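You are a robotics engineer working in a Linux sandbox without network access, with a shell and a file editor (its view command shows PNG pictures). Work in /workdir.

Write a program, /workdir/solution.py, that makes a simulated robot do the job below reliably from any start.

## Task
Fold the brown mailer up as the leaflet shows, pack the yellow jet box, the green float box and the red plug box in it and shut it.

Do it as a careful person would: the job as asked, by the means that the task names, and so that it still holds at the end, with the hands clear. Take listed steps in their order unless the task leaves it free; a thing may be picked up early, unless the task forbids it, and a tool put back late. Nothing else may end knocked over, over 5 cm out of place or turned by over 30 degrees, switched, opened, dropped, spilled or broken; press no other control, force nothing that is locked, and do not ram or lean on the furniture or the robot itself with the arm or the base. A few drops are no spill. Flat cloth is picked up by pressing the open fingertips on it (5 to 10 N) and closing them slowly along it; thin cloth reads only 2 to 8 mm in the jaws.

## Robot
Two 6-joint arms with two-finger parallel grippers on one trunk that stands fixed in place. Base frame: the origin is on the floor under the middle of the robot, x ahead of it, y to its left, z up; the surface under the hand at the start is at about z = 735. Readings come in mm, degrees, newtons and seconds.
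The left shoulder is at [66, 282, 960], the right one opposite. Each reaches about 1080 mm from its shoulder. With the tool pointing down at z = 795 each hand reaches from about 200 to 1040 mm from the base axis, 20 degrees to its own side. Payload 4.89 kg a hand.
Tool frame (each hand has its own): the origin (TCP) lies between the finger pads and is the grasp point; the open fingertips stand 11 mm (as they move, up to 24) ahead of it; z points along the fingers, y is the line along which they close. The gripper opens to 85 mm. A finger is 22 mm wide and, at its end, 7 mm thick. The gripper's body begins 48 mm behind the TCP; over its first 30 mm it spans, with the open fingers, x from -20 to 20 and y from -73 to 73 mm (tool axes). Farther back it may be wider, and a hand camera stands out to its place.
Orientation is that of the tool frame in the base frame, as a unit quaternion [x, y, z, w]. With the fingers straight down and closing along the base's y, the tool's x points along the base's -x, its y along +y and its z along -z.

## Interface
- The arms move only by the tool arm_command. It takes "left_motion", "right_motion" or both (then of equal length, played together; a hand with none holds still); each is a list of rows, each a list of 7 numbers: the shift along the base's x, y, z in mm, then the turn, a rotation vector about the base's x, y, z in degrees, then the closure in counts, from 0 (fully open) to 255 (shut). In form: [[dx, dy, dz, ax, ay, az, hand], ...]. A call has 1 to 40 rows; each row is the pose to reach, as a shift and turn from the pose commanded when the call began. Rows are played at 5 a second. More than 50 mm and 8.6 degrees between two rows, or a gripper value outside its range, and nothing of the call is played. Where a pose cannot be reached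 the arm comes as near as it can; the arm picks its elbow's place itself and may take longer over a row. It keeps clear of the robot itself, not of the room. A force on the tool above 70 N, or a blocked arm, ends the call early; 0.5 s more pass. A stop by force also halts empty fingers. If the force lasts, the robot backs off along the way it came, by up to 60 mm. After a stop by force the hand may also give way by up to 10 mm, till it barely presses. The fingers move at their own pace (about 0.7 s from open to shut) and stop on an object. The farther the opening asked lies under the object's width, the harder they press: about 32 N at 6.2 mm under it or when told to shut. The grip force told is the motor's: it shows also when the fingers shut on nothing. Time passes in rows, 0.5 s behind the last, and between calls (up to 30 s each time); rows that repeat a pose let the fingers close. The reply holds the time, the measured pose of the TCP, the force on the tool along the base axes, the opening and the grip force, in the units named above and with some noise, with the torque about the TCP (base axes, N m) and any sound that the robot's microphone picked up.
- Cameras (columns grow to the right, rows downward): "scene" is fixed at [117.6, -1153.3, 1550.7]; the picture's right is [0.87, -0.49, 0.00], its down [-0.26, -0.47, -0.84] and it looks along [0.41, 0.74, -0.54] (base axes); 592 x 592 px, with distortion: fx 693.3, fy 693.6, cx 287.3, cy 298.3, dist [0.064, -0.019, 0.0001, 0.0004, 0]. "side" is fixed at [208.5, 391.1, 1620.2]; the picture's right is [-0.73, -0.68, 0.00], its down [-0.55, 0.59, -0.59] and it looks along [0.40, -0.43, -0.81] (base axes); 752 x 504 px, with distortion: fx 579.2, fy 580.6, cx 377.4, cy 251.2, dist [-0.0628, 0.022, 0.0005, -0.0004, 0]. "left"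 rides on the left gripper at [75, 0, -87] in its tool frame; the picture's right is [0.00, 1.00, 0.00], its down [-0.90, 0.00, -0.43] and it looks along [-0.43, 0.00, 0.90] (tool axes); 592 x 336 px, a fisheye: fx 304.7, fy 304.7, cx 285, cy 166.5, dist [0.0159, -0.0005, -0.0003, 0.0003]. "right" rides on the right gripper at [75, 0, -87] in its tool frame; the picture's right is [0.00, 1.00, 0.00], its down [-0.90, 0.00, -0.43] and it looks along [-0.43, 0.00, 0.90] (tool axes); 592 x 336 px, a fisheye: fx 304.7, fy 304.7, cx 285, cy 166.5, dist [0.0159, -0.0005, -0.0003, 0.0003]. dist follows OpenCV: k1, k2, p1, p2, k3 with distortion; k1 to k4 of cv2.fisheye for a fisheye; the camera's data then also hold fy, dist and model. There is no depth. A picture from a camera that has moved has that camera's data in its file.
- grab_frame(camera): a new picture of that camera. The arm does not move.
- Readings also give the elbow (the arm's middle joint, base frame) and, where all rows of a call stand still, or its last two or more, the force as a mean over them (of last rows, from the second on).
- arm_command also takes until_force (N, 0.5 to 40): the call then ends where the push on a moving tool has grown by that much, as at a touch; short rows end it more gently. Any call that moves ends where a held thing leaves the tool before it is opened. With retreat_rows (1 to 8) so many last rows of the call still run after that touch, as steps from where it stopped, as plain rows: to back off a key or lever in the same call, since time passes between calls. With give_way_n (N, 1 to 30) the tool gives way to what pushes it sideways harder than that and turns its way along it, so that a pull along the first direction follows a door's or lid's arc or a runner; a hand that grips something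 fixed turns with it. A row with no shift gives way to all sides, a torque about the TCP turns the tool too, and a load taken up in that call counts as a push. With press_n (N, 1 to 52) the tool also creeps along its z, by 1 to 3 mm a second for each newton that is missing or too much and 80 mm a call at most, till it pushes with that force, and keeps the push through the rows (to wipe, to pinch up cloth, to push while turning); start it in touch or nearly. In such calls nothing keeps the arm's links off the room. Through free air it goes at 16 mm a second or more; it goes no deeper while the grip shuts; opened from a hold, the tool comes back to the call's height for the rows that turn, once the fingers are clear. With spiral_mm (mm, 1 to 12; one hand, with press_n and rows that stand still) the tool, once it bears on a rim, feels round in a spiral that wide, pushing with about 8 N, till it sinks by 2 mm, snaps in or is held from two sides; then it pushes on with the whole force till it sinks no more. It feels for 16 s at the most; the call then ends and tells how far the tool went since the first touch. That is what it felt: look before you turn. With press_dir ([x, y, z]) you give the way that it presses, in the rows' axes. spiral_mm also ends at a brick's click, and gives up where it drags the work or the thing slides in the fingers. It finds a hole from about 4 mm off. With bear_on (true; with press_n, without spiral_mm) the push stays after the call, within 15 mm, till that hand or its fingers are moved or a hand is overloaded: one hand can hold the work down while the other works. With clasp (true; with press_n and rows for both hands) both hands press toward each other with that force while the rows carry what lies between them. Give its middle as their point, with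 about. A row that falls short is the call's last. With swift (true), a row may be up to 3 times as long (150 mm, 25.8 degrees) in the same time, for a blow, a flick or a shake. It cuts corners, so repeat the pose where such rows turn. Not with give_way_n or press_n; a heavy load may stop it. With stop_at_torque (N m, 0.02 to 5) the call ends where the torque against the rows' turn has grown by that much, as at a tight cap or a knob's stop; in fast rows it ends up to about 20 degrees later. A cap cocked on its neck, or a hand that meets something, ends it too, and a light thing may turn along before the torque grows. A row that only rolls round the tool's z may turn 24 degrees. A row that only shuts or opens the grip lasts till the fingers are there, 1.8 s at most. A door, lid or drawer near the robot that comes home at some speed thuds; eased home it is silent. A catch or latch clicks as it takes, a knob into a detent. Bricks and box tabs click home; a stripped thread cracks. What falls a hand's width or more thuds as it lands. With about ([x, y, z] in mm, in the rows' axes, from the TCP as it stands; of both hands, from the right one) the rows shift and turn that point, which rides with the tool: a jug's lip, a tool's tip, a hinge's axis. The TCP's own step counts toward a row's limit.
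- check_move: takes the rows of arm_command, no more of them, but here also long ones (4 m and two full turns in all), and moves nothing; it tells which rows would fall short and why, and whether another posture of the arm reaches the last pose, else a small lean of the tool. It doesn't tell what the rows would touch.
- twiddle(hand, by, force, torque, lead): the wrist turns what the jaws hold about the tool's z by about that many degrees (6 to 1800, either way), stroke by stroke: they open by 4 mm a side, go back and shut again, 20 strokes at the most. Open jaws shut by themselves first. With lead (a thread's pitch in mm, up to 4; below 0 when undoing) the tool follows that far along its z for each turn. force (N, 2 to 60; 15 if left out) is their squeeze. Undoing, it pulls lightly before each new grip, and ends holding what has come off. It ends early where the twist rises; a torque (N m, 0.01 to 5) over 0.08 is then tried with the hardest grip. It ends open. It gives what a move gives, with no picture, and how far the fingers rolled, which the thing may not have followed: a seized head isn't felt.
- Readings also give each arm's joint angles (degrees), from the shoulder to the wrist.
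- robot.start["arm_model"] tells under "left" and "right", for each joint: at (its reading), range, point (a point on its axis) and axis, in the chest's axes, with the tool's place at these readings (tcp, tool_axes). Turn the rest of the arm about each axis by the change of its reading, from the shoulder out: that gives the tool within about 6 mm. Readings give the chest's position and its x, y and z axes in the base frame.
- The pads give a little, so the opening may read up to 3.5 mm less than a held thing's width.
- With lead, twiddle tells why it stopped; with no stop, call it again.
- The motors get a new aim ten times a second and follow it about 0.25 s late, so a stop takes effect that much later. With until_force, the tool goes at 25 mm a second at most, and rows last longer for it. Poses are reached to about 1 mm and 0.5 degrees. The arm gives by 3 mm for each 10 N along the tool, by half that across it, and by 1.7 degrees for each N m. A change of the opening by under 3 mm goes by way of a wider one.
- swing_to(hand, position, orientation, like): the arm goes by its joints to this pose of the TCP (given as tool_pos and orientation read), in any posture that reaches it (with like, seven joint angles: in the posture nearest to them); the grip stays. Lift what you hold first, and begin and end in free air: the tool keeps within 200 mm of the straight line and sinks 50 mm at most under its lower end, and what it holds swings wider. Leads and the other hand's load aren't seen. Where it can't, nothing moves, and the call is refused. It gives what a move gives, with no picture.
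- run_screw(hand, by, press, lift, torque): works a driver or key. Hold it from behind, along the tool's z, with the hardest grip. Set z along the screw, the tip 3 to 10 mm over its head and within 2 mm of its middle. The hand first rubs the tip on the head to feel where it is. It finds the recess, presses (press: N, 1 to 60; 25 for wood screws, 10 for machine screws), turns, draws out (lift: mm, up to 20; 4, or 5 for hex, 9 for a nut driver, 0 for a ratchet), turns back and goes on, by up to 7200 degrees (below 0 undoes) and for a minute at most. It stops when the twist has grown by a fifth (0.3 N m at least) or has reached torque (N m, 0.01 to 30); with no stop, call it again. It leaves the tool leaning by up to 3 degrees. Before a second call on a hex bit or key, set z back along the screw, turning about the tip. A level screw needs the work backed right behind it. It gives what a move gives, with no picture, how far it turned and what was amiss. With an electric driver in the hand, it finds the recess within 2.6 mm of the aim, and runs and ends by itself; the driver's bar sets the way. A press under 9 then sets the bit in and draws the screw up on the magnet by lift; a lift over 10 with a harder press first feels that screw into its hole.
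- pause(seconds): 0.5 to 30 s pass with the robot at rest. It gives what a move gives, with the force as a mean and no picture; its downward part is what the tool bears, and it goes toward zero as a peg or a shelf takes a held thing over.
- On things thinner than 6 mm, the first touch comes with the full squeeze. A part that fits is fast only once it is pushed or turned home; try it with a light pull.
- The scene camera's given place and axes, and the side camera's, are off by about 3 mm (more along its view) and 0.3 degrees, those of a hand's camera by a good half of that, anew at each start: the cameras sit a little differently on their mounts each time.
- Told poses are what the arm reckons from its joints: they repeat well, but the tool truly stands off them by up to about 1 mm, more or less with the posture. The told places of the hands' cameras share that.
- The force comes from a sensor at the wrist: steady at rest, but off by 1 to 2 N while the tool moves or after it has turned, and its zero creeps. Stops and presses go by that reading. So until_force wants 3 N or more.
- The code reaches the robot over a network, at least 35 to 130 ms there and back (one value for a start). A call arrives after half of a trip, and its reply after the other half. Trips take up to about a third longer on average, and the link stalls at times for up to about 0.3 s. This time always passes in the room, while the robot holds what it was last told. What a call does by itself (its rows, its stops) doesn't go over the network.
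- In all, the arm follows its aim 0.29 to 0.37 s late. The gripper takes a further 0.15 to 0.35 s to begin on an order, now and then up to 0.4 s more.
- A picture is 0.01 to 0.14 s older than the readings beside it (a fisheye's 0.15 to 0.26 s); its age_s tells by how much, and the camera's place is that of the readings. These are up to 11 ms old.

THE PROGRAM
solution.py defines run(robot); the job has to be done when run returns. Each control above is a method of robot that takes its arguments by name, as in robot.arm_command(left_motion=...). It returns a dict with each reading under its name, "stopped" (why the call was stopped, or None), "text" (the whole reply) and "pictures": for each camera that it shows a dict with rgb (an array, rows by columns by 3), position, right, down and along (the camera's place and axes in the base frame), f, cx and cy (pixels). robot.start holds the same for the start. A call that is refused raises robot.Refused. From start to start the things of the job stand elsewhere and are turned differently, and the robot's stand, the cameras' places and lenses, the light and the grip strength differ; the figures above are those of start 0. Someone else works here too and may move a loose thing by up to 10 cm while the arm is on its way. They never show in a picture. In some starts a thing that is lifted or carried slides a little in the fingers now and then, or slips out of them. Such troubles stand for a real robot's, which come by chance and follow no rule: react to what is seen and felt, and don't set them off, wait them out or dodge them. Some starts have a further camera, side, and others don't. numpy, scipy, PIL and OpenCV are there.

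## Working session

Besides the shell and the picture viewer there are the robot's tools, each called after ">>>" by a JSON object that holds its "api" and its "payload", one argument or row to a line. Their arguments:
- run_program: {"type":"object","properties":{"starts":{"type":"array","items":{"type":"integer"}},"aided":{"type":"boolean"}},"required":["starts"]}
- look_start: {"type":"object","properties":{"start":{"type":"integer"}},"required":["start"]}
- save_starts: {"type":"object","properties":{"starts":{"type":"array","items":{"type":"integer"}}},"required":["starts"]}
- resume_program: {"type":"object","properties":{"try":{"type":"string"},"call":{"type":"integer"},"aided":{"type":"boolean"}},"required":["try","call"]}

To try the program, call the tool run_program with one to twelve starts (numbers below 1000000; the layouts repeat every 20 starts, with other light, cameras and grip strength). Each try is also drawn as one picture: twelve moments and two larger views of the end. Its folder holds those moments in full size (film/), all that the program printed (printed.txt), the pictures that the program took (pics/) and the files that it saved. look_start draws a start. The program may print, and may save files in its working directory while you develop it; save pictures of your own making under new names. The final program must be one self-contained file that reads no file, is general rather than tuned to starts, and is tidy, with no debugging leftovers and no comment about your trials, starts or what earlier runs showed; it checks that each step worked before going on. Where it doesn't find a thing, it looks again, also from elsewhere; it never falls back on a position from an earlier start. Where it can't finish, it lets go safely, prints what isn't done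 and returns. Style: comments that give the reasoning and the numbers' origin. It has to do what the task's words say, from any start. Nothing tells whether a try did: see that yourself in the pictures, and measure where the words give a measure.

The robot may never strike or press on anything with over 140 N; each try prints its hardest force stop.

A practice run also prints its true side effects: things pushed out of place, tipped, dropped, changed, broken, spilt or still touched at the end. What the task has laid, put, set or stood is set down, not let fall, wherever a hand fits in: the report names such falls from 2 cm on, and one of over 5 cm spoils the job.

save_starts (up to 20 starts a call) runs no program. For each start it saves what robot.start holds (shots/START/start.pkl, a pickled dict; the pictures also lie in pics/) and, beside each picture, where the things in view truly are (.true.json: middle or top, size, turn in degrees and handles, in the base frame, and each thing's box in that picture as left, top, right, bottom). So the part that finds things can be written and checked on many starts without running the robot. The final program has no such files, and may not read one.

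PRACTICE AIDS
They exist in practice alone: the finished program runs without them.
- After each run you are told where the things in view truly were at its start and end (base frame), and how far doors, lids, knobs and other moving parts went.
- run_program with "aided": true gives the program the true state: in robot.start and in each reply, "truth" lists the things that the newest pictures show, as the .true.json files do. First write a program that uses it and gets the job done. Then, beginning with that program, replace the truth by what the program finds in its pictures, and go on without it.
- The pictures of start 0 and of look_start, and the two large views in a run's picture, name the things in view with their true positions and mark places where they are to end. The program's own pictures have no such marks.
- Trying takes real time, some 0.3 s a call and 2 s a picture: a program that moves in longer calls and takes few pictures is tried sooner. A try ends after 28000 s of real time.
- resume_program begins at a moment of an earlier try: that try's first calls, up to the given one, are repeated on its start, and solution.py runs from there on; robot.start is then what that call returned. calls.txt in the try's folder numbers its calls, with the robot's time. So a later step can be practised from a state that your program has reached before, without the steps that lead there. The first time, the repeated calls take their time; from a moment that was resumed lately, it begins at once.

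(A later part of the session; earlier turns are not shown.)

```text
truly, parts that move: brown mailer right inner wall turns from 90 (shut) to 0 (open) degrees: 0 at the start, 0 to 0.9 on the way, 0.8 at the end; brown mailer right wall top turns from 90 (shut) to 0 (open) degrees: 0 at the start, -0.8 to 0 on the way, -0.7 at the end; brown mailer right outer wall turns from 90 (shut) to 0 (open) degrees: -0 at the start, -0 to 0.2 on the way, 0.2 at the end; brown mailer right back ear turns from 90 (shut) to 0 (open) degrees: 0 at the start, -74.3 to 0.5 on the way, -35.7 at the end; brown mailer right front ear turns from 90 (shut) to 0 (open) degrees: -0 at the start, -64.6 to -0 on the way, -30.9 at the end; brown mailer right lid wing turns from 90 (shut) to 0 (open) degrees: 0 at the start, 0 to 0.5 on the way, 0.4 at the end; brown mailer back wall turns from 90 (shut) to 0 (open) degrees: -0 at the start, -0 to 161.6 on the way, 92.4 at the end; brown mailer front wall turns from 90 (shut) to 0 (open) degrees: 0 at the start, 0 to 159.3 on the way, 89.9 at the end

start 3001: the program ran to its end; ended at 199 s after 90 calls; force stops 0; side effects: none; picture: runs/047_start3001/film.png
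truly, at the start (base frame, mm): brown mailer middle [734.0, 43.0, 736.0], turned -101.0 degrees; yellow jet box middle [776.0, 414.0, 743.0], turned 51.0 degrees; brown mailer inside top [738.0, 42.0, 738.0], turned -101.0 degrees; green float box middle [585.0, 206.0, 747.0], turned 27.0 degrees; red plug box middle [745.0, -287.0, 746.0], turned 130.0 degrees; brown mailer right inner wall middle [697.0, -146.0, 736.0], turned to 0.0 degrees (shut 90.0, open 0.0); brown mailer right wall top middle [704.0, -111.0, 736.0], turned to 0.0 degrees (shut 90.0, open 0.0); mailer leaflet middle [922.0, -397.0, 868.0], turned -92.0 degrees; brown mailer left inner wall middle [771.0, 231.0, 736.0], turned to 0.0 degrees (shut 90.0, open 0.0); brown mailer right outer wall middle [711.0, -76.0, 736.0], turned to -0.0 degrees (shut 90.0, open 0.0); brown mailer right back ear middle [797.0, -80.0, 736.0], turned to 0.0 degrees (shut 90.0, open 0.0); brown mailer left wall top middle [764.0, 197.0, 736.0], turned to 0.0 degrees (shut 90.0, open 0.0); brown mailer right front ear middle [630.0, -47.0, 736.0], turned to -0.0 degrees (shut 90.0, open 0.0); brown mailer left front ear middle [672.0, 166.0, 736.0], turned to -0.0 degrees (shut 90.0, open 0.0); brown mailer left outer wall middle [757.0, 162.0, 736.0], turned to -0.0 degrees (shut 90.0, open 0.0); brown mailer right lid wing middle [883.0, -89.0, 736.0], turned to 0.0 degrees (shut 90.0, open 0.0)
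truly, at the end (base frame, mm): brown mailer middle [609.0, 93.0, 737.0], turned -91.0 degrees; yellow jet box middle [776.0, 414.0, 743.0], turned 51.0 degrees; brown mailer inside top [613.0, 93.0, 738.0], turned -91.0 degrees; green float box middle [599.0, 465.0, 747.0], turned 0.0 degrees; red plug box middle [745.0, -287.0, 746.0], turned 130.0 degrees; brown mailer left lid wing middle [658.0, 194.0, 854.0], turned to 0.4 degrees (shut 90.0, open 0.0); brown mailer right lid wing middle [656.0, -8.0, 854.0], turned to 0.4 degrees (shut 90.0, open 0.0); brown mailer right front ear middle [541.0, -10.0, 768.0], turned to -35.3 degrees (shut 90.0, open 0.0); brown mailer right inner wall middle [607.0, -99.0, 737.0], turned to 0.7 degrees (shut 90.0, open 0.0); brown mailer left inner wall middle [610.0, 285.0, 736.0], turned to 0.8 degrees (shut 90.0, open 0.0); brown mailer left front ear middle [543.0, 198.0, 768.0], turned to -35.3 degrees (shut 90.0, open 0.0); brown mailer tuck flap middle [648.0, 93.0, 934.0], turned to 10.4 degrees (shut 90.0, open 0.0); brown mailer left wall top middle [610.0, 250.0, 737.0], turned to -0.8 degrees (shut 90.0, open 0.0); brown mailer right wall top middle [607.0, -64.0, 737.0], turned to -0.8 degrees (shut 90.0, open 0.0); brown mailer left back ear middle [676.0, 197.0, 768.0], turned to -34.9 degrees (shut 90.0, open 0.0); brown mailer right back ear middle [674.0, -12.0, 768.0], turned to -34.9 degrees (shut 90.0, open 0.0)
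truly, parts that move: brown mailer right inner wall turns from 90 (shut) to 0 (open) degrees: 0 at the start, 0 to 0.9 on the way, 0.7 at the end; brown mailer right wall top turns from 90 (shut) to 0 (open) degrees: 0 at the start, -0.8 to 0 on the way, -0.8 at the end; brown mailer left inner wall turns from 90 (shut) to 0 (open) degrees: 0 at the start, 0 to 1 on the way, 0.8 at the end; brown mailer right outer wall turns from 90 (shut) to 0 (open) degrees: -0 at the start, -0 to 0.2 on the way, 0.2 at the end; brown mailer right back ear turns from 90 (shut) to 0 (open) degrees: 0 at the start, -72.9 to 0.1 on the way, -34.9 at the end; brown mailer left wall top turns from 90 (shut) to 0 (open) degrees: 0 at the start, -0.9 to 0 on the way, -0.8 at the end; brown mailer right front ear turns from 90 (shut) to 0 (open) degrees: -0 at the start, -72.1 to -0 on the way, -35.3 at the end; brown mailer left front ear turns from 90 (shut) to 0 (open) degrees: -0 at the start, -72.1 to -0 on the way, -35.3 at the end

start 3002: the program ran to its end; ended at 240 s after 118 calls; force stops 0; side effects: none; picture: runs/047_start3002/film.png
truly, at the start (base frame, mm): brown mailer middle [700.0, 43.0, 736.0], turned -98.0 degrees; yellow jet box middle [862.0, 292.0, 743.0], turned 70.0 degrees; brown mailer inside top [704.0, 43.0, 738.0], turned -98.0 degrees; green float box middle [699.0, 459.0, 747.0], turned -29.0 degrees; red plug box middle [716.0, -252.0, 746.0], turned 12.0 degrees; brown mailer right front ear middle [601.0, -53.0, 736.0], turned to -0.0 degrees (shut 90.0, open 0.0); brown mailer right wall top middle [679.0, -112.0, 736.0], turned to 0.0 degrees (shut 90.0, open 0.0); brown mailer right outer wall middle [684.0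, -77.0, 736.0], turned to -0.0 degrees (shut 90.0, open 0.0); brown mailer right inner wall middle [674.0, -147.0, 736.0], turned to 0.0 degrees (shut 90.0, open 0.0); brown mailer front wall middle [615.0, 55.0, 736.0], turned to 0.0 degrees (shut 90.0, open 0.0); brown mailer left inner wall middle [726.0, 233.0, 736.0], turned to 0.0 degrees (shut 90.0, open 0.0); brown mailer left wall top middle [722.0, 198.0, 736.0], turned to 0.0 degrees (shut 90.0, open 0.0); brown mailer left front ear middle [631.0, 162.0, 736.0], turned to -0.0 degrees (shut 90.0, open 0.0); brown mailer right back ear middle [770.0, -76.0, 736.0], turned to 0.0 degrees (shut 90.0, open 0.0); brown mailer left outer wall middle [717.0, 163.0, 736.0], turned to -0.0 degrees (shut 90.0, open 0.0); brown mailer back wall middle [786.0, 31.0, 736.0], turned to -0.0 degrees (shut 90.0, open 0.0)
truly, at the end (base frame, mm): brown mailer middle [647.0, 122.0, 737.0], turned -89.0 degrees; yellow jet box middle [860.0, 400.0, 743.0], turned 0.0 degrees; brown mailer inside top [651.0, 122.0, 738.0], turned -89.0 degrees; green float box middle [695.0, 490.0, 747.0], turned 0.0 degrees; red plug box middle [742.0, -284.0, 746.0], turned 0.0 degrees; brown mailer left lid wing middle [694.0, 224.0, 854.0], turned to 0.5 degrees (shut 90.0, open 0.0); brown mailer right lid wing middle [698.0, 22.0, 854.0], turned to 0.4 degrees (shut 90.0, open 0.0); brown mailer right front ear middle [584.0, 15.0, 768.0], turned to -30.1 degrees (shut 90.0, open 0.0); brown mailer left inner wall middle [643.0, 314.0, 736.0], turned to 0.7 degrees (shut 90.0, open 0.0); brown mailer right inner wall middle [652.0, -70.0, 737.0], turned to 0.6 degrees (shut 90.0, open 0.0); brown mailer left front ear middle [579.0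, 226.0, 768.0], turned to -30.1 degrees (shut 90.0, open 0.0); brown mailer tuck flap middle [686.0, 123.0, 934.0], turned to 12.0 degrees (shut 90.0, open 0.0); brown mailer left wall top middle [644.0, 279.0, 737.0], turned to -0.7 degrees (shut 90.0, open 0.0); brown mailer right wall top middle [651.0, -35.0, 737.0], turned to -0.6 degrees (shut 90.0, open 0.0); brown mailer left back ear middle [711.0, 228.0, 768.0], turned to -34.9 degrees (shut 90.0, open 0.0); brown mailer right back ear middle [716.0, 19.0, 768.0], turned to -34.9 degrees (shut 90.0, open 0.0)
truly, parts that move: brown mailer right front ear turns from 90 (shut) to 0 (open) degrees: -0 at the start, -62 to 0.1 on the way, -30.1 at the end; brown mailer right wall top turns from 90 (shut) to 0 (open) degrees: 0 at the start, -0.7 to 0 on the way, -0.6 at the end; brown mailer right outer wall turns from 90 (shut) to 0 (open) degrees: -0 at the start, -0 to 0.4 on the way, 0.3 at the end; brown mailer right inner wall turns from 90 (shut) to 0 (open) degrees: 0 at the start, 0 to 0.8 on the way, 0.6 at the end; brown mailer front wall turns from 90 (shut) to 0 (open) degrees: 0 at the start, 0 to 158.6 on the way, 89.8 at the end; brown mailer left inner wall turns from 90 (shut) to 0 (open) degrees: 0 at the start, 0 to 0.9 on the way, 0.7 at the end; brown mailer left wall top turns from 90 (shut) to 0 (open) degrees: 0 at the start, -0.8 to 0 on the way, -0.7 at the end; brown mailer left front ear turns from 90 (shut) to 0 (open) degrees: -0 at the start, -62 to -0 on the way, -30.1 at the end

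start 3004: the program ran to its end; ended at 220 s after 112 calls; force stops 0; side effects: none; picture: runs/047_start3004/film.png
truly, at the start (base frame, mm): brown mailer middle [562.0, -25.0, 736.0], turned -94.0 degrees; yellow jet box middle [810.0, 238.0, 743.0], turned -166.0 degrees; brown mailer inside top [566.0, -26.0, 738.0], turned -94.0 degrees; green float box middle [646.0, 343.0, 747.0], turned 105.0 degrees; red plug box middle [647.0, -239.0, 746.0], turned 112.0 degrees; brown mailer right wall top middle [550.0, -182.0, 736.0], turned to 0.0 degrees (shut 90.0, open 0.0); brown mailer right inner wall middle [547.0, -217.0, 736.0], turned to 0.0 degrees (shut 90.0, open 0.0); brown mailer right outer wall middle [553.0, -146.0, 736.0], turned to -0.0 degrees (shut 90.0, open 0.0); brown mailer right front ear middle [469.0, -127.0, 736.0], turned to -0.0 degrees (shut 90.0, open 0.0); brown mailer right back ear middle [638.0, -140.0, 736.0], turned to 0.0 degrees (shut 90.0, open 0.0); brown mailer left inner wall middle [576.0, 166.0, 736.0], turned to 0.0 degrees (shut 90.0, open 0.0); brown mailer front wall middle [476.0, -19.0, 736.0], turned to -0.0 degrees (shut 90.0, open 0.0); brown mailer left wall top middle [573.0, 131.0, 736.0], turned to 0.0 degrees (shut 90.0, open 0.0); brown mailer back wall middle [648.0, -32.0, 736.0], turned to -0.0 degrees (shut 90.0, open 0.0); brown mailer right lid wing middle [725.0, -139.0, 736.0], turned to 0.0 degrees (shut 90.0, open 0.0); brown mailer left outer wall middle [571.0, 95.0, 736.0], turned to -0.0 degrees (shut 90.0, open 0.0)
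truly, at the end (base frame, mm): brown mailer middle [567.0, 44.0, 737.0], turned -89.0 degrees; yellow jet box middle [856.0, 260.0, 743.0], turned 179.0 degrees; brown mailer inside top [571.0, 44.0, 738.0], turned -89.0 degrees; green float box middle [696.0, 371.0, 747.0], turned 180.0 degrees; red plug box middle [701.0, -269.0, 746.0], turned -180.0 degrees; brown mailer left lid wing middle [615.0, 146.0, 854.0], turned to 0.1 degrees (shut 90.0, open 0.0); brown mailer right lid wing middle [619.0, -56.0, 854.0], turned to 0.4 degrees (shut 90.0, open 0.0); brown mailer right front ear middle [503.0, -62.0, 768.0], turned to -32.8 degrees (shut 90.0, open 0.0); brown mailer right inner wall middle [571.0, -148.0, 737.0], turned to 0.7 degrees (shut 90.0, open 0.0); brown mailer left inner wall middle [563.0, 236.0, 736.0], turned to 0.7 degrees (shut 90.0, open 0.0); brown mailer left front ear middle [498.0, 148.0, 768.0], turned to -32.8 degrees (shut 90.0, open 0.0); brown mailer tuck flap middle [609.0, 45.0, 934.0], turned to 11.3 degrees (shut 90.0, open 0.0); brown mailer right wall top middle [570.0, -113.0, 737.0], turned to -0.7 degrees (shut 90.0, open 0.0); brown mailer left wall top middle [564.0, 201.0, 737.0], turned to -0.7 degrees (shut 90.0, open 0.0); brown mailer left back ear middle [631.0, 150.0, 768.0], turned to -34.2 degrees (shut 90.0, open 0.0); brown mailer right back ear middle [636.0, -59.0, 768.0], turned to -34.2 degrees (shut 90.0, open 0.0)
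truly, parts that move: brown mailer right wall top turns from 90 (shut) to 0 (open) degrees: 0 at the start, -0.9 to 0 on the way, -0.7 at the end; brown mailer right inner wall turns from 90 (shut) to 0 (open) degrees: 0 at the start, 0 to 1 on the way, 0.7 at the end; brown mailer right outer wall turns from 90 (shut) to 0 (open) degrees: -0 at the start, -0 to 0.3 on the way, 0.3 at the end; brown mailer right front ear turns from 90 (shut) to 0 (open) degrees: -0 at the start, -69.6 to 0.1 on the way, -32.8 at the end; brown mailer right back ear turns from 90 (shut) to 0 (open) degrees: 0 at the start, -72.1 to 0.4 on the way, -34.2 at the end; brown mailer left inner wall turns from 90 (shut) to 0 (open) degrees: 0 at the start, 0 to 0.9 on the way, 0.7 at the end; brown mailer front wall turns from 90 (shut) to 0 (open) degrees: -0 at the start, -0 to 160.6 on the way, 90.5 at the end; brown mailer left wall top turns from 90 (shut) to 0 (open) degrees: 0 at the start, -0.9 to 0 on the way, -0.7 at the end

start 3005: the program ran to its end; ended at 258 s after 132 calls; force stops 0; side effects: none; picture: runs/047_start3005/film.png
truly, at the start (base frame, mm): brown mailer middle [621.0, 161.0, 736.0], turned -134.0 degrees; yellow jet box middle [486.0, 317.0, 743.0], turned -45.0 degrees; brown mailer inside top [624.0, 158.0, 738.0], turned -134.0 degrees; green float box middle [640.0, 396.0, 747.0], turned -118.0 degrees; red plug box middle [552.0, -269.0, 746.0], turned 122.0 degrees; brown mailer right lid wing middle [673.0, -32.0, 736.0], turned to 0.0 degrees (shut 90.0, open 0.0); brown mailer right back ear middle [606.0, 23.0, 736.0], turned to 0.0 degrees (shut 90.0, open 0.0); brown mailer lid middle [744.0, 40.0, 736.0],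 turned to -0.0 degrees (shut 90.0, open 0.0); brown mailer tuck flap middle [802.0, -17.0, 736.0], turned to -0.0 degrees (shut 90.0, open 0.0); brown mailer left front ear middle [637.0, 298.0, 736.0], turned to -0.0 degrees (shut 90.0, open 0.0); brown mailer right wall top middle [511.0, 49.0, 736.0], turned to 0.0 degrees (shut 90.0, open 0.0); brown mailer back wall middle [683.0, 100.0, 736.0], turned to -0.0 degrees (shut 90.0, open 0.0); brown mailer right inner wall middle [487.0, 23.0, 736.0], turned to 0.0 degrees (shut 90.0, open 0.0); brown mailer right outer wall middle [537.0, 74.0, 736.0], turned to -0.0 degrees (shut 90.0, open 0.0); mailer leaflet middle [741.0, -347.0, 868.0], turned -89.0 degrees; brown mailer front wall middle [560.0, 221.0, 736.0], turned to 0.0 degrees (shut 90.0, open 0.0)
truly, at the end (base frame, mm): brown mailer middle [481.0, 92.0, 737.0], turned -91.0 degrees; yellow jet box middle [526.0, 454.0, 743.0], turned 0.0 degrees; brown mailer inside top [485.0, 92.0, 738.0], turned -91.0 degrees; green float box middle [648.0, 450.0, 747.0], turned -179.0 degrees; red plug box middle [552.0, -269.0, 746.0], turned 122.0 degrees; brown mailer left lid wing middle [530.0, 192.0, 854.0], turned to 0.1 degrees (shut 90.0, open 0.0); brown mailer right lid wing middle [528.0, -9.0, 854.0], turned to 0.3 degrees (shut 90.0, open 0.0); brown mailer right front ear middle [413.0, -12.0, 768.0], turned to -34.2 degrees (shut 90.0, open 0.0); brown mailer right inner wall middle [479.0, -100.0, 737.0], turned to 0.8 degrees (shut 90.0, open 0.0); brown mailer left inner wall middle [482.0, 284.0, 736.0], turned to 0.7 degrees (shut 90.0, open 0.0); brown mailer left front ear middle [415.0, 197.0, 768.0], turned to -34.2 degrees (shut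 90.0, open 0.0); brown mailer tuck flap middle [520.0, 92.0, 934.0], turned to 11.1 degrees (shut 90.0, open 0.0); brown mailer right wall top middle [479.0, -65.0, 737.0], turned to -0.8 degrees (shut 90.0, open 0.0); brown mailer left wall top middle [482.0, 249.0, 737.0], turned to -0.8 degrees (shut 90.0, open 0.0); brown mailer left back ear middle [548.0, 196.0, 768.0], turned to -35.7 degrees (shut 90.0, open 0.0); brown mailer right back ear middle [546.0, -13.0, 768.0], turned to -35.7 degrees (shut 90.0, open 0.0)
truly, parts that move: brown mailer right lid wing turns from 90 (shut) to 0 (open) degrees: 0 at the start, 0 to 0.3 on the way, 0.3 at the end; brown mailer right back ear turns from 90 (shut) to 0 (open) degrees: 0 at the start, -74.4 to 0.3 on the way, -35.7 at the end; brown mailer lid turns from 90 (shut) to 0 (open) degrees: -0 at the start, -0 to 6.4 on the way, 0.7 at the end; brown mailer tuck flap turns from 90 (shut) to 0 (open) degrees: -0 at the start, -11.5 to 88.9 on the way, 11.1 at the end; brown mailer left front ear turns from 90 (shut) to 0 (open) degrees: -0 at the start, -72.1 to -0 on the way, -34.2 at the end; brown mailer right wall top turns from 90 (shut) to 0 (open) degrees: 0 at the start, -1 to 0 on the way, -0.8 at the end; brown mailer back wall turns from 90 (shut) to 0 (open) degrees: -0 at the start, -0 to 161.7 on the way, 92.2 at the end; brown mailer right inner wall turns from 90 (shut) to 0 (open) degrees: 0 at the start, 0 to 1.1 on the way, 0.8 at the end

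start 3007: the program ran to its end; ended at 367 s after 182 calls; force stops 0; side effects: none; picture: runs/047_start3007/film.png
truly, at the start (base frame, mm): brown mailer middle [640.0, -17.0, 736.0], turned 141.0 degrees; yellow jet box middle [795.0, 95.0, 743.0], turned -68.0 degrees; brown mailer inside top [638.0, -20.0, 738.0], turned 141.0 degrees; green float box middle [558.0, 214.0, 747.0], turned -176.0 degrees; red plug box middle [554.0, -410.0, 746.0], turned -62.0 degrees; brown mailer left lid wing middle [611.0, -214.0, 736.0], turned to 0.0 degrees (shut 90.0, open 0.0); brown mailer tuck flap middle [482.0, -214.0, 736.0], turned to -0.0 degrees (shut 90.0, open 0.0); brown mailer lid middle [533.0, -151.0, 736.0], turned to -0.0 degrees (shut 90.0, open 0.0); brown mailer left back ear middle [671.0, -152.0, 736.0], turned to 0.0 degrees (shut 90.0, open 0.0); brown mailer back wall middle [586.0, -85.0, 736.0], turned to -0.0 degrees (shut 90.0, open 0.0); mailer leaflet middle [833.0, -444.0, 868.0], turned -88.0 degrees; brown mailer right lid wing middle [454.0, -87.0, 736.0], turned to 0.0 degrees (shut 90.0, open 0.0); brown mailer left outer wall middle [734.0, -93.0, 736.0], turned to -0.0 degrees (shut 90.0, open 0.0); brown mailer left wall top middle [762.0, -116.0, 736.0], turned to 0.0 degrees (shut 90.0, open 0.0); brown mailer left inner wall middle [790.0, -138.0, 736.0], turned to 0.0 degrees (shut 90.0, open 0.0); brown mailer right front ear middle [609.0, 117.0, 736.0], turned to -0.0 degrees (shut 90.0, open 0.0)
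truly, at the end (base frame, mm): brown mailer middle [527.0, -9.0, 737.0], turned -94.0 degrees; yellow jet box middle [860.0, 310.0, 743.0], turned 0.0 degrees; brown mailer inside top [531.0, -9.0, 738.0], turned -94.0 degrees; green float box middle [571.0, 354.0, 747.0], turned -180.0 degrees; red plug box middle [554.0, -410.0, 746.0], turned -62.0 degrees; brown mailer right lid wing middle [570.0, -113.0, 854.0], turned to 0.2 degrees (shut 90.0, open 0.0); brown mailer left lid wing middle [583.0, 88.0, 854.0], turned to 0.1 degrees (shut 90.0, open 0.0); brown mailer right inner wall middle [514.0, -201.0, 737.0], turned to 0.7 degrees (shut 90.0, open 0.0); brown mailer left front ear middle [467.0, 100.0, 768.0], turned to -33.8 degrees (shut 90.0, open 0.0); brown mailer left inner wall middle [539.0, 183.0, 737.0], turned to 0.0 degrees (shut 90.0, open 0.0); brown mailer right front ear middle [453.0, -109.0, 768.0], turned to -33.8 degrees (shut 90.0, open 0.0); brown mailer tuck flap middle [567.0, -12.0, 934.0], turned to 11.3 degrees (shut 90.0, open 0.0); brown mailer right wall top middle [517.0, -166.0, 737.0], turned to -0.7 degrees (shut 90.0, open 0.0); brown mailer left wall top middle [537.0, 147.0, 737.0], turned to 0.0 degrees (shut 90.0, open 0.0); brown mailer right back ear middle [586.0, -118.0, 768.0], turned to -34.8 degrees (shut 90.0, open 0.0); brown mailer left back ear middle [600.0, 91.0, 768.0], turned to -34.8 degrees (shut 90.0, open 0.0)
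truly, parts that move: brown mailer left lid wing turns from 90 (shut) to 0 (open) degrees: 0 at the start, 0 to 0.1 on the way, 0.1 at the end; brown mailer tuck flap turns from 90 (shut) to 0 (open) degrees: -0 at the start, -11.1 to 89.3 on the way, 11.3 at the end; brown mailer lid turns from 90 (shut) to 0 (open) degrees: -0 at the start, -0 to 6.1 on the way, 0.7 at the end; brown mailer left back ear turns from 90 (shut) to 0 (open) degrees: 0 at the start, -73.4 to 0.1 on the way, -34.8 at the end; brown mailer back wall turns from 90 (shut) to 0 (open) degrees: -0 at the start, -0 to 161.5 on the way, 91.8 at the end; brown mailer right lid wing turns from 90 (shut) to 0 (open) degrees: 0 at the start, 0 to 0.2 on the way, 0.2 at the end; brown mailer left outer wall turns from 90 (shut) to 0 (open) degrees: -0 at the start, -0 to 0.2 on the way, 0.2 at the end; brown mailer left wall top turns from 90 (shut) to 0 (open) degrees: 0 at the start, 0 to 0 on the way, 0 at the end

start 3009: the program ran to its end; ended at 366 s after 168 calls; force stops 0; side effects: none; picture: runs/047_start3009/film.png
truly, at the start (base frame, mm): brown mailer middle [748.0, 52.0, 736.0], turned 130.0 degrees; yellow jet box middle [554.0, 302.0, 743.0], turned 82.0 degrees; brown mailer inside top [745.0, 50.0, 738.0], turned 130.0 degrees; green float box middle [672.0, 425.0, 747.0], turned -128.0 degrees; red plug box middle [562.0, -338.0, 746.0], turned 147.0 degrees; brown mailer tuck flap middle [553.0, -109.0, 736.0], turned to -0.0 degrees (shut 90.0, open 0.0); brown mailer lid middle [616.0, -57.0, 736.0], turned to -0.0 degrees (shut 90.0, open 0.0); brown mailer left lid wing middle [680.0, -135.0, 736.0], turned to 0.0 degrees (shut 90.0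, open 0.0); brown mailer right inner wall middle [625.0, 200.0, 736.0], turned to 0.0 degrees (shut 90.0, open 0.0); brown mailer right lid wing middle [551.0, 21.0, 736.0], turned to 0.0 degrees (shut 90.0, open 0.0); brown mailer right wall top middle [648.0, 173.0, 736.0], turned to 0.0 degrees (shut 90.0, open 0.0); brown mailer right front ear middle [744.0, 190.0, 736.0], turned to -0.0 degrees (shut 90.0, open 0.0); brown mailer back wall middle [681.0, -3.0, 736.0], turned to -0.0 degrees (shut 90.0, open 0.0); brown mailer right outer wall middle [671.0, 146.0, 736.0], turned to -0.0 degrees (shut 90.0, open 0.0); brown mailer left back ear middle [752.0, -86.0, 736.0], turned to 0.0 degrees (shut 90.0, open 0.0); brown mailer right back ear middle [613.0, 82.0, 736.0], turned to 0.0 degrees (shut 90.0, open 0.0)
truly, at the end (base frame, mm): brown mailer middle [567.0, 44.0, 737.0], turned -90.0 degrees; yellow jet box middle [552.0, 445.0, 743.0], turned 0.0 degrees; brown mailer inside top [571.0, 44.0, 738.0], turned -90.0 degrees; green float box middle [672.0, 425.0, 747.0], turned -128.0 degrees; red plug box middle [562.0, -338.0, 746.0], turned 147.0 degrees; brown mailer left lid wing middle [615.0, 144.0, 854.0], turned to 0.1 degrees (shut 90.0, open 0.0); brown mailer right lid wing middle [615.0, -58.0, 854.0], turned to 0.2 degrees (shut 90.0, open 0.0); brown mailer right front ear middle [500.0, -61.0, 768.0], turned to -34.3 degrees (shut 90.0, open 0.0); brown mailer tuck flap middle [604.0, 43.0, 934.0], turned to 11.6 degrees (shut 90.0, open 0.0); brown mailer left inner wall middle [567.0, 236.0, 736.0], turned to 0.6 degrees (shut 90.0, open 0.0); brown mailer right inner wall middle [566.0, -148.0, 737.0], turned to 0.7 degrees (shut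 90.0, open 0.0); brown mailer left front ear middle [500.0, 148.0, 768.0], turned to -34.3 degrees (shut 90.0, open 0.0); brown mailer left wall top middle [567.0, 201.0, 737.0], turned to -0.7 degrees (shut 90.0, open 0.0); brown mailer right wall top middle [566.0, -113.0, 737.0], turned to -0.8 degrees (shut 90.0, open 0.0); brown mailer left back ear middle [634.0, 148.0, 768.0], turned to -35.8 degrees (shut 90.0, open 0.0); brown mailer right back ear middle [633.0, -61.0, 768.0], turned to -35.8 degrees (shut 90.0, open 0.0)
truly, parts that move: brown mailer tuck flap turns from 90 (shut) to 0 (open) degrees: -0 at the start, -10.4 to 88.3 on the way, 11.6 at the end; brown mailer lid turns from 90 (shut) to 0 (open) degrees: -0 at the start, -0 to 5.3 on the way, 0.8 at the end; brown mailer left lid wing turns from 90 (shut) to 0 (open) degrees: 0 at the start, 0 to 0.1 on the way, 0.1 at the end; brown mailer right inner wall turns from 90 (shut) to 0 (open) degrees: 0 at the start, 0 to 0.9 on the way, 0.7 at the end; brown mailer right lid wing turns from 90 (shut) to 0 (open) degrees: 0 at the start, 0 to 0.2 on the way, 0.2 at the end; brown mailer right wall top turns from 90 (shut) to 0 (open) degrees: 0 at the start, -0.9 to 0 on the way, -0.8 at the end; brown mailer right front ear turns from 90 (shut) to 0 (open) degrees: -0 at the start, -71.7 to -0 on the way, -34.3 at the end; brown mailer back wall turns from 90 (shut) to 0 (open) degrees: -0 at the start, -0 to 161.7 on the way, 92.6 at the end

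start 3012: the program ran to its end; ended at 214 s after 104 calls; force stops 0; side effects: none; picture: runs/047_start3012/film.png
truly, at the start (base frame, mm): brown mailer middle [545.0, -15.0, 736.0], turned -69.0 degrees; yellow jet box middle [498.0, 269.0, 743.0], turned 94.0 degrees; brown mailer inside top [548.0, -14.0, 738.0], turned -69.0 degrees; green float box middle [780.0, 346.0, 747.0], turned 125.0 degrees; red plug box middle [582.0, -302.0, 746.0], turned 124.0 degrees; brown mailer right front ear middle [505.0, -147.0, 736.0], turned to -0.0 degrees (shut 90.0, open 0.0); brown mailer left lid wing middle [667.0, 141.0, 736.0], turned to 0.0 degrees (shut 90.0, open 0.0); brown mailer right outer wall middle [589.0, -128.0, 736.0], turned to -0.0 degrees (shut 90.0, open 0.0); brown mailer right wall top middle [602.0, -161.0, 736.0], turned to 0.0 degrees (shut 90.0, open 0.0); brown mailer right inner wall middle [615.0, -194.0, 736.0], turned to 0.0 degrees (shut 90.0, open 0.0); brown mailer front wall middle [464.0, -46.0, 736.0], turned to 0.0 degrees (shut 90.0, open 0.0); brown mailer right back ear middle [663.0, -85.0, 736.0], turned to 0.0 degrees (shut 90.0, open 0.0); brown mailer left back ear middle [584.0, 117.0, 736.0], turned to 0.0 degrees (shut 90.0, open 0.0); brown mailer back wall middle [625.0, 17.0, 736.0], turned to -0.0 degrees (shut 90.0, open 0.0); brown mailer left inner wall middle [474.0, 164.0, 736.0], turned to 0.0 degrees (shut 90.0, open 0.0); brown mailer tuck flap middle [780.0, 77.0, 736.0], turned to -0.0 degrees (shut 90.0, open 0.0)
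truly, at the end (base frame, mm): brown mailer middle [525.0, 12.0, 737.0], turned -86.0 degrees; yellow jet box middle [504.0, 385.0, 743.0], turned 180.0 degrees; brown mailer inside top [529.0, 12.0, 738.0], turned -86.0 degrees; green float box middle [780.0, 346.0, 747.0], turned 125.0 degrees; red plug box middle [603.0, -355.0, 746.0], turned 180.0 degrees; brown mailer left lid wing middle [567.0, 116.0, 854.0], turned to 0.4 degrees (shut 90.0, open 0.0); brown mailer right lid wing middle [581.0, -86.0, 854.0], turned to 0.2 degrees (shut 90.0, open 0.0); brown mailer right front ear middle [465.0, -97.0, 768.0], turned to -33.5 degrees (shut 90.0, open 0.0); brown mailer right inner wall middle [538.0, -180.0, 737.0], turned to 0.8 degrees (shut 90.0, open 0.0); brown mailer left inner wall middle [512.0, 203.0, 737.0], turned to 0.6 degrees (shut 90.0, open 0.0); brown mailer left front ear middle [451.0, 112.0, 768.0], turned to -33.5 degrees (shut 90.0, open 0.0); brown mailer tuck flap middle [565.0, 14.0, 934.0], turned to 11.1 degrees (shut 90.0, open 0.0); brown mailer right wall top middle [536.0, -145.0, 737.0], turned to -0.8 degrees (shut 90.0, open 0.0); brown mailer left wall top middle [514.0, 168.0, 737.0], turned to -0.6 degrees (shut 90.0, open 0.0); brown mailer left back ear middle [584.0, 120.0, 768.0], turned to -35.2 degrees (shut 90.0, open 0.0); brown mailer right back ear middle [599.0, -88.0, 768.0], turned to -35.2 degrees (shut 90.0, open 0.0)
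truly, parts that move: brown mailer right front ear turns from 90 (shut) to 0 (open) degrees: -0 at the start, -70.8 to 0.1 on the way, -33.5 at the end; brown mailer left lid wing turns from 90 (shut) to 0 (open) degrees: 0 at the start, 0 to 0.4 on the way, 0.4 at the end; brown mailer right outer wall turns from 90 (shut) to 0 (open) degrees: -0 at the start, -0 to 0.2 on the way, 0.2 at the end; brown mailer right wall top turns from 90 (shut) to 0 (open) degrees: 0 at the start, -0.9 to 0 on the way, -0.8 at the end; brown mailer right inner wall turns from 90 (shut) to 0 (open) degrees: 0 at the start, 0 to 1 on the way, 0.8 at the end; brown mailer front wall turns from 90 (shut) to 0 (open) degrees: 0 at the start, 0 to 160.9 on the way, 90.8 at the end; brown mailer right back ear turns from 90 (shut) to 0 (open) degrees: 0 at the start, -73.7 to 0.1 on the way, -35.2 at the end; brown mailer left back ear turns from 90 (shut) to 0 (open) degrees: 0 at the start, -73.7 to 0.4 on the way, -35.2 at the end
```

```bash
cd /workdir && for r in 1012 1004; do echo == $r; grep -n -e MOUNT -e "^LOOK" -e raise_back -e STEP -e SETBACK runs/047_start$r/log.txt | cut -c1-230 | awk '/MOUNT/{p=1} p' | grep -v -e "^[0-9]*:LOOK \[[0-9]*, [0-9]*\]" | head -42; done
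```

```text
== 1012
55:MOUNT [[np.float64(-0.72), np.float64(-0.17), np.float64(1.48), np.float64(0.04), np.float64(0.04), np.float64(-0.11)], [np.float64(0.09), np.float64(0.38), np.float64(3.51), np.float64(-0.18), np.float64(0.24), np.float64(-0.0
56:STEP 1 raise the back wall try 0 call 65 real 150
57:66 raise_back_w+23 t=115 |l[249,0,-6] e[-1.4,-0.2,0.2] F[-1,-2,0] o76.4 |r[-24,-35,10] e[-0.0,-0.3,9.2] F[1,1,24] o0.0 y=14
58:67 raise_back_w+25 t=116 |l[239,0,-5] e[-0.4,-0.5,1.8] F[1,-1,3] o76.8 
59:68 raise_back_w+26 t=119 |l[220,0,35] e[-1.4,-0.1,-0.2] F[-1,-2,-1] o76.4 
60:69 raise_back_w+28 t=121 |l[247,0,13] e[-1.3,-0.1,-0.4] F[-2,-2,-1] o76.4 
61:70 raise_back_w+29 t=124 |l[186,0,24] e[-1.3,-0.1,0.3] F[-1,-2,-1] o76.4 
62:71 raise_back_w+32 t=126 |l[222,0,34] e[-1.2,0.0,-0.4] F[-2,-2,0] o0.0 
64:SETBACK raise the back wall the fingers measure 0.0 mm, not the tuck
74:STEP 1 raise the back wall try 1 call 82 real 205
78:LOOK [24, 25, 26, 27] x-0.6 y-0.1 yaw+0.3  misfit=0.000
82:LOOK [28, 29, 30, 31, 32, 33] x+0.3 y+0.7 yaw+0.5  misfit=0.009
83:MOUNT [[np.float64(-0.45), np.float64(-0.21), np.float64(1.46), np.float64(0.01), np.float64(-0.0), np.float64(-0.12)], [np.float64(0.4), np.float64(0.52), np.float64(3.61), np.float64(-0.16), np.float64(0.24), np.float64(-0.08
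84:99 raise_back_w+23 t=170 |l[249,0,-7] e[-0.7,-0.2,-0.1] F[-2,-2,0] o76.4 |r[-24,-36,10] e[-0.7,-0.6,9.3] F[2,1,23] o0.0 
85:100 raise_back_w+25 t=172 |l[239,-1,-5] e[0.1,-0.7,1.8] F[1,-1,3] o76.8 
86:101 raise_back_w+26 t=175 |l[220,-1,36] e[-1.0,-0.6,0.3] F[-2,-2,-1] o76.4 
87:102 raise_back_w+28 t=177 |l[247,-1,14] e[-1.1,-0.6,-0.2] F[-2,-2,-1] o76.4 
88:103 raise_back_w+29 t=179 |l[186,-1,24] e[-1.1,-0.7,0.4] F[-2,-2,-1] o76.4 
89:104 raise_back_w+32 t=181 |l[223,0,35] e[-0.8,-0.5,0.3] F[-2,-2,0] o0.0 
91:SETBACK raise the back wall the fingers measure 0.0 mm, not the tuck
101:STEP 1 raise the back wall try 2 call 115 real 289
105:LOOK [36, 37, 38, 39] x-1.6 y-1.0 yaw+0.5  misfit=0.000
109:LOOK [40, 41, 42, 43, 44, 45] x+0.7 y+0.3 yaw+0.8  misfit=0.008
110:MOUNT [[np.float64(-0.61), np.float64(-0.23), np.float64(1.54), np.float64(0.02), np.float64(0.03), np.float64(-0.12)], [np.float64(0.35), np.float64(0.49), np.float64(3.77), np.float64(-0.15), np.float64(0.26), np.float64(-0.
111:132 raise_back_w+23 t=226 |l[249,0,-6] e[-0.8,0.0,0.3] F[-1,-2,0] o76.0 |r[-24,-35,10] e[-0.0,-0.5,9.2] F[2,1,24] o0.0 
112:133 raise_back_w+25 t=228 |l[238,0,-5] e[-0.3,0.1,2.0] F[0,-2,3] o76.4 
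113:134 raise_back_w+26 t=231 |l[219,0,35] e[-1.1,-0.5,-0.2] F[-1,-2,-1] o76.0 
114:135 raise_back_w+28 t=232 |l[247,0,14] e[-1.2,0.2,0.6] F[-2,-2,0] o76.0 
115:136 raise_back_w+29 t=235 |l[186,0,24] e[-0.8,-0.1,-0.1] F[-1,-2,0] o76.0 
116:137 raise_back_w+32 t=237 |l[222,0,34] e[-1.3,0.5,-0.3] F[-3,-2,-1] o0.0 
118:SETBACK raise the back wall the fingers measure 0.0 mm, not the tuck
== 1004
64:MOUNT [[np.float64(2.81), np.float64(-0.91), np.float64(5.97), np.float64(0.09), np.float64(0.02), np.float64(-0.06)], [np.float64(-0.68), np.float64(-1.49), np.float64(-0.53), np.float64(-0.19), np.float64(-0.1), np.float64(0.
65:STEP 1 raise the back wall try 0 call 73 real 161
66:74 raise_back_w+23 t=129 |l[249,0,-6] e[-1.0,0.3,0.5] F[2,1,-1] o76.3 |r[-24,-35,10] e[-0.1,-0.4,9.1] F[0,-2,20] o0.0 
67:75 raise_back_w+25 t=131 |l[240,0,-4] e[0.0,0.2,2.5] F[4,2,2] o77.1 
68:76 raise_back_w+26 t=134 |l[220,0,36] e[-1.0,0.2,-0.1] F[2,1,-2] o76.0 x=563
69:77 raise_back_w+28 t=135 |l[246,1,14] e[-1.8,0.7,0.5] F[2,1,-2] o76.0 
70:78 raise_back_w+29 t=138 |l[186,0,24] e[-1.1,0.1,0.3] F[2,1,-2] o76.0 
71:79 raise_back_w+32 t=140 |l[222,0,35] e[-1.2,0.2,0.3] F[2,1,-2] o0.0 
73:SETBACK raise the back wall the fingers measure 0.0 mm, not the tuck
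83:STEP 1 raise the back wall try 1 call 90 real 213
87:LOOK [24, 25, 26, 27] x-0.3 y-2.3 yaw-0.5  misfit=0.001
91:LOOK [28, 29, 30, 31, 32, 33] x-0.1 y+0.2 yaw-0.6  misfit=0.005
92:MOUNT [[np.float64(2.57), np.float64(-1.02), np.float64(6.07), np.float64(0.06), np.float64(0.06), np.float64(-0.07)], [np.float64(-0.77), np.float64(-1.47), np.float64(-0.53), np.float64(-0.19), np.float64(-0.09), np.float64(0
93:107 raise_back_w+23 t=185 |l[250,0,-6] e[0.1,0.1,0.6] F[2,1,-2] o76.3 |r[-24,-35,10] e[-0.1,-0.4,9.0] F[0,-2,20] o0.0 
94:108 raise_back_w+25 t=186 |l[240,0,-4] e[1.5,0.1,2.3] F[4,1,1] o77.1 
95:109 raise_back_w+26 t=189 |l[221,0,36] e[0.4,-0.2,0.7] F[2,1,-2] o76.3 
96:110 raise_back_w+28 t=191 |l[248,0,15] e[-0.0,0.4,0.9] F[2,1,-2] o76.3 
97:111 raise_back_w+29 t=193 |l[187,1,24] e[0.4,0.6,0.5] F[2,1,-2] o76.3 y=34
98:112 raise_back_w+32 t=195 |l[224,0,35] e[0.3,0.3,0.4] F[2,1,-2] o0.0 
100:SETBACK raise the back wall the fingers measure 0.0 mm, not the tuck
110:STEP 1 raise the back wall try 2 call 123 real 297
114:LOOK [36, 37, 38, 39] x+0.0 y-5.0 yaw-0.2  misfit=0.003
123:LOOK [42, 43, 44, 45, 46, 47] x+0.0 y+0.1 yaw-0.6  misfit=0.004
124:MOUNT [[np.float64(2.51), np.float64(-0.94), np.float64(5.85), np.float64(0.09), np.float64(0.09), np.float64(-0.05)], [np.float64(-0.86), np.float64(-1.42), np.float64(-0.55), np.float64(-0.2), np.float64(-0.1), np.float64(0.
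125:146 raise_back_w+23 t=250 |l[250,0,-6] e[0.2,-0.1,1.0] F[2,1,-2] o76.3 |r[-24,-35,10] e[-0.2,-0.3,9.1] F[0,-2,20] o0.0 
126:147 raise_back_w+25 t=251 |l[242,1,-5] e[3.4,0.7,1.2] F[11,1,-2] o78.0 y=42
127:148 raise_back_w+26 t=254 |l[224,1,37] e[3.1,1.4,2.2] F[10,4,0] o78.3 x=559 Lid=3 T=39
128:149 raise_back_w+28 t=256 |l[248,0,14] e[0.0,0.1,0.6] F[2,1,-2] o76.3 Lid=-0 T=14
129:150 raise_back_w+29 t=259 |l[187,0,25] e[0.5,0.1,1.2] F[4,1,-1] o77.1 T=86
130:151 raise_back_w+32 t=261 |l[222,0,34] e[-1.5,-0.2,-0.1] F[-1,0,-1] o3.2 T=88
132:153 raise_back_w+35 t=270 |l[-80,-2,154] e[0.9,-1.7,5.6] F[6,-5,8] o3.2 x=560 B=128 Lid=7 T=-11
133:154 raise_back_w+36 t=273 |l[90,0,200] e[0.6,0.1,0.8] F[1,1,-4] o3.2 B=76 Lid=2 T=12
134:155 raise_back_w+37 t=274 |l[90,1,200] e[1.0,0.6,0.6] F[2,1,-2] o50.5 B=70
135:156 raise_back_w+38 t=276 |l[90,0,244] e[0.9,0.2,-0.0] F[2,1,-2] o50.5 |r[-24,-36,45] e[0.0,-0.7,-0.7] F[1,-2,0] o0.0 
138:STEP 2 raise the front wall try 0 call 159 real 414
145:STEP 3 square the back wall try 0 call 166 real 434
154:STEP 4 square the front wall try 0 call 175 real 480
```

```bash
cd /workdir && for r in 3000 3001 3002 3004 3005 3007 3009 3012; do echo == $r; grep -B1 MOUNT runs/047_start$r/log.txt | cut -c1-150;  grep raise_back runs/047_start$r/log.txt | head -3 | cut -c1-200 ; done
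```

```text
== 3000
LOOK [18, 19, 20, 21, 22, 23] x-1.2 y+0.2 yaw-0.1  misfit=0.005
MOUNT [[np.float64(0.78), np.float64(-1.58), np.float64(-1.36), np.float64(-0.14), np.float64(-0.13), np.float64(0.18)], [np.float64(0.59), np.float64
72 raise_back_w+23 t=124 |l[249,0,-6] e[-0.9,-0.4,0.3] F[1,1,2] o75.9 |r[-24,-35,10] e[-0.7,0.2,8.7] F[-1,-3,21] o0.0 
73 raise_back_w+25 t=125 |l[243,1,-5] e[3.1,0.9,1.9] F[12,1,2] o77.3 x=603 yaw=3
74 raise_back_w+26 t=128 |l[224,1,38] e[2.3,1.2,1.9] F[7,3,4] o76.7 T=46
== 3001
LOOK [14, 15, 16, 17, 18, 19] x+0.3 y-0.0 yaw-0.2  misfit=0.008
MOUNT [[np.float64(0.98), np.float64(-1.82), np.float64(3.56), np.float64(-0.01), np.float64(0.16), np.float64(-0.3)], [np.float64(1.3), np.float64(-0
52 raise_back_w+23 t=94 |l[250,0,-6] e[-0.1,-0.6,0.4] F[-3,1,1] o76.0 |r[-24,-35,10] e[-0.4,-0.2,9.3] F[-2,-3,21] o0.0 
53 raise_back_w+25 t=96 |l[242,1,-5] e[2.8,1.0,1.4] F[6,1,1] o77.6 y=93
54 raise_back_w+26 t=99 |l[223,1,37] e[1.7,1.1,1.5] F[4,2,2] o77.2 x=604 T=45
== 3002
LOOK [18, 19, 20, 21, 22, 23] x+0.2 y+0.2 yaw+0.5  misfit=0.006
MOUNT [[np.float64(0.9), np.float64(-1.09), np.float64(0.11), np.float64(-0.1), np.float64(0.16), np.float64(-0.27)], [np.float64(1.58), np.float64(1.
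80 raise_back_w+23 t=141 |l[250,0,-6] e[-0.4,0.0,0.3] F[-2,-3,-4] o76.0 |r[-24,-34,10] e[-0.0,0.4,9.5] F[1,2,17] o0.0 
81 raise_back_w+25 t=142 |l[242,1,-6] e[2.2,0.7,1.1] F[8,-2,-4] o78.4 
82 raise_back_w+26 t=145 |l[223,1,38] e[1.7,0.7,2.2] F[4,0,-3] o78.0 x=640 yaw=0 Lid=2 T=40
== 3004
LOOK [16, 17, 18, 19, 20, 21] x+1.0 y+0.1 yaw+0.8  misfit=0.006
MOUNT [[np.float64(0.25), np.float64(-0.24), np.float64(0.12), np.float64(0.03), np.float64(0.13), np.float64(-0.27)], [np.float64(-0.6), np.float64(-
74 raise_back_w+23 t=126 |l[249,0,-6] e[-1.0,-0.0,0.4] F[-5,0,6] o76.2 |r[-24,-35,10] e[-0.2,-0.1,9.4] F[-4,-2,22] o0.0 
75 raise_back_w+25 t=127 |l[242,0,-5] e[2.3,0.5,1.3] F[3,1,5] o77.7 
76 raise_back_w+26 t=130 |l[223,2,37] e[1.8,1.6,1.7] F[2,3,7] o77.3 x=561 y=44 yaw=0 Lid=2 T=43
== 3005
LOOK [25, 26, 27, 28, 29, 30] x+0.9 y+0.1 yaw-0.4  misfit=0.005
MOUNT [[np.float64(1.32), np.float64(-2.18), np.float64(3.14), np.float64(0.08), np.float64(-0.02), np.float64(0.28)], [np.float64(0.35), np.float64(-
94 raise_back_w+23 t=160 |l[250,0,-6] e[0.3,-0.1,0.5] F[-2,-2,0] o76.4 |r[-24,-35,10] e[-0.2,-0.3,9.5] F[-1,-2,22] o0.0 x=478
95 raise_back_w+25 t=161 |l[242,1,-6] e[2.9,0.8,0.7] F[8,-2,-1] o78.0 x=477
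96 raise_back_w+26 t=165 |l[223,1,37] e[2.4,0.9,1.3] F[4,1,0] o77.6 x=476 T=44
== 3007
LOOK [42, 43, 44, 45, 46, 47] x-0.9 y-0.6 yaw-0.6  misfit=0.006
MOUNT [[np.float64(-0.01), np.float64(0.71), np.float64(4.1), np.float64(0.09), np.float64(-0.0), np.float64(0.16)], [np.float64(0.82), np.float64(0.8
144 raise_back_w+23 t=270 |l[-24,35,11] e[-0.3,0.6,9.6] F[-2,2,22] o0.0 |r[250,0,-6] e[0.4,-0.1,0.3] F[2,-1,-1] o76.3 
145 raise_back_w+25 t=272 |r[243,-1,-6] e[3.1,-1.0,0.8] F[12,-1,-1] o78.1 x=522
146 raise_back_w+26 t=275 |r[224,0,37] e[2.3,-0.4,1.6] F[8,-2,0] o77.8 x=521 T=44
== 3009
LOOK [40, 41, 42, 43, 44, 45] x-0.6 y-1.5 yaw-0.1  misfit=0.006
MOUNT [[np.float64(-0.13), np.float64(0.39), np.float64(7.11), np.float64(0.09), np.float64(0.09), np.float64(0.06)], [np.float64(0.24), np.float64(-0
130 raise_back_w+23 t=265 |l[249,0,-6] e[-1.5,-0.1,0.5] F[3,1,0] o76.4 |r[-24,-35,10] e[0.1,0.0,9.5] F[-2,0,22] o0.0 
131 raise_back_w+25 t=266 |l[242,0,-6] e[2.3,0.1,1.1] F[13,2,0] o78.4 
132 raise_back_w+26 t=269 |l[222,1,38] e[1.1,0.5,2.2] F[6,2,1] o77.6 x=562 T=41
== 3012
LOOK [16, 17, 18, 19, 20, 21] x-0.1 y-0.3 yaw+0.6  misfit=0.006
MOUNT [[np.float64(1.78), np.float64(-0.33), np.float64(4.78), np.float64(-0.03), np.float64(0.31), np.float64(0.03)], [np.float64(-0.08), np.float64(
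66 raise_back_w+23 t=114 |l[250,0,-7] e[0.0,-0.3,0.1] F[1,1,1] o75.9 |r[-24,-35,11] e[-0.5,-0.4,9.7] F[-2,-3,20] o0.0 
67 raise_back_w+25 t=116 |l[242,0,-5] e[2.8,-0.1,1.3] F[8,1,0] o77.7 
68 raise_back_w+26 t=120 |l[220,0,36] e[-0.5,-0.0,0.4] F[1,1,0] o75.9 x=519 yaw=3 T=15
```

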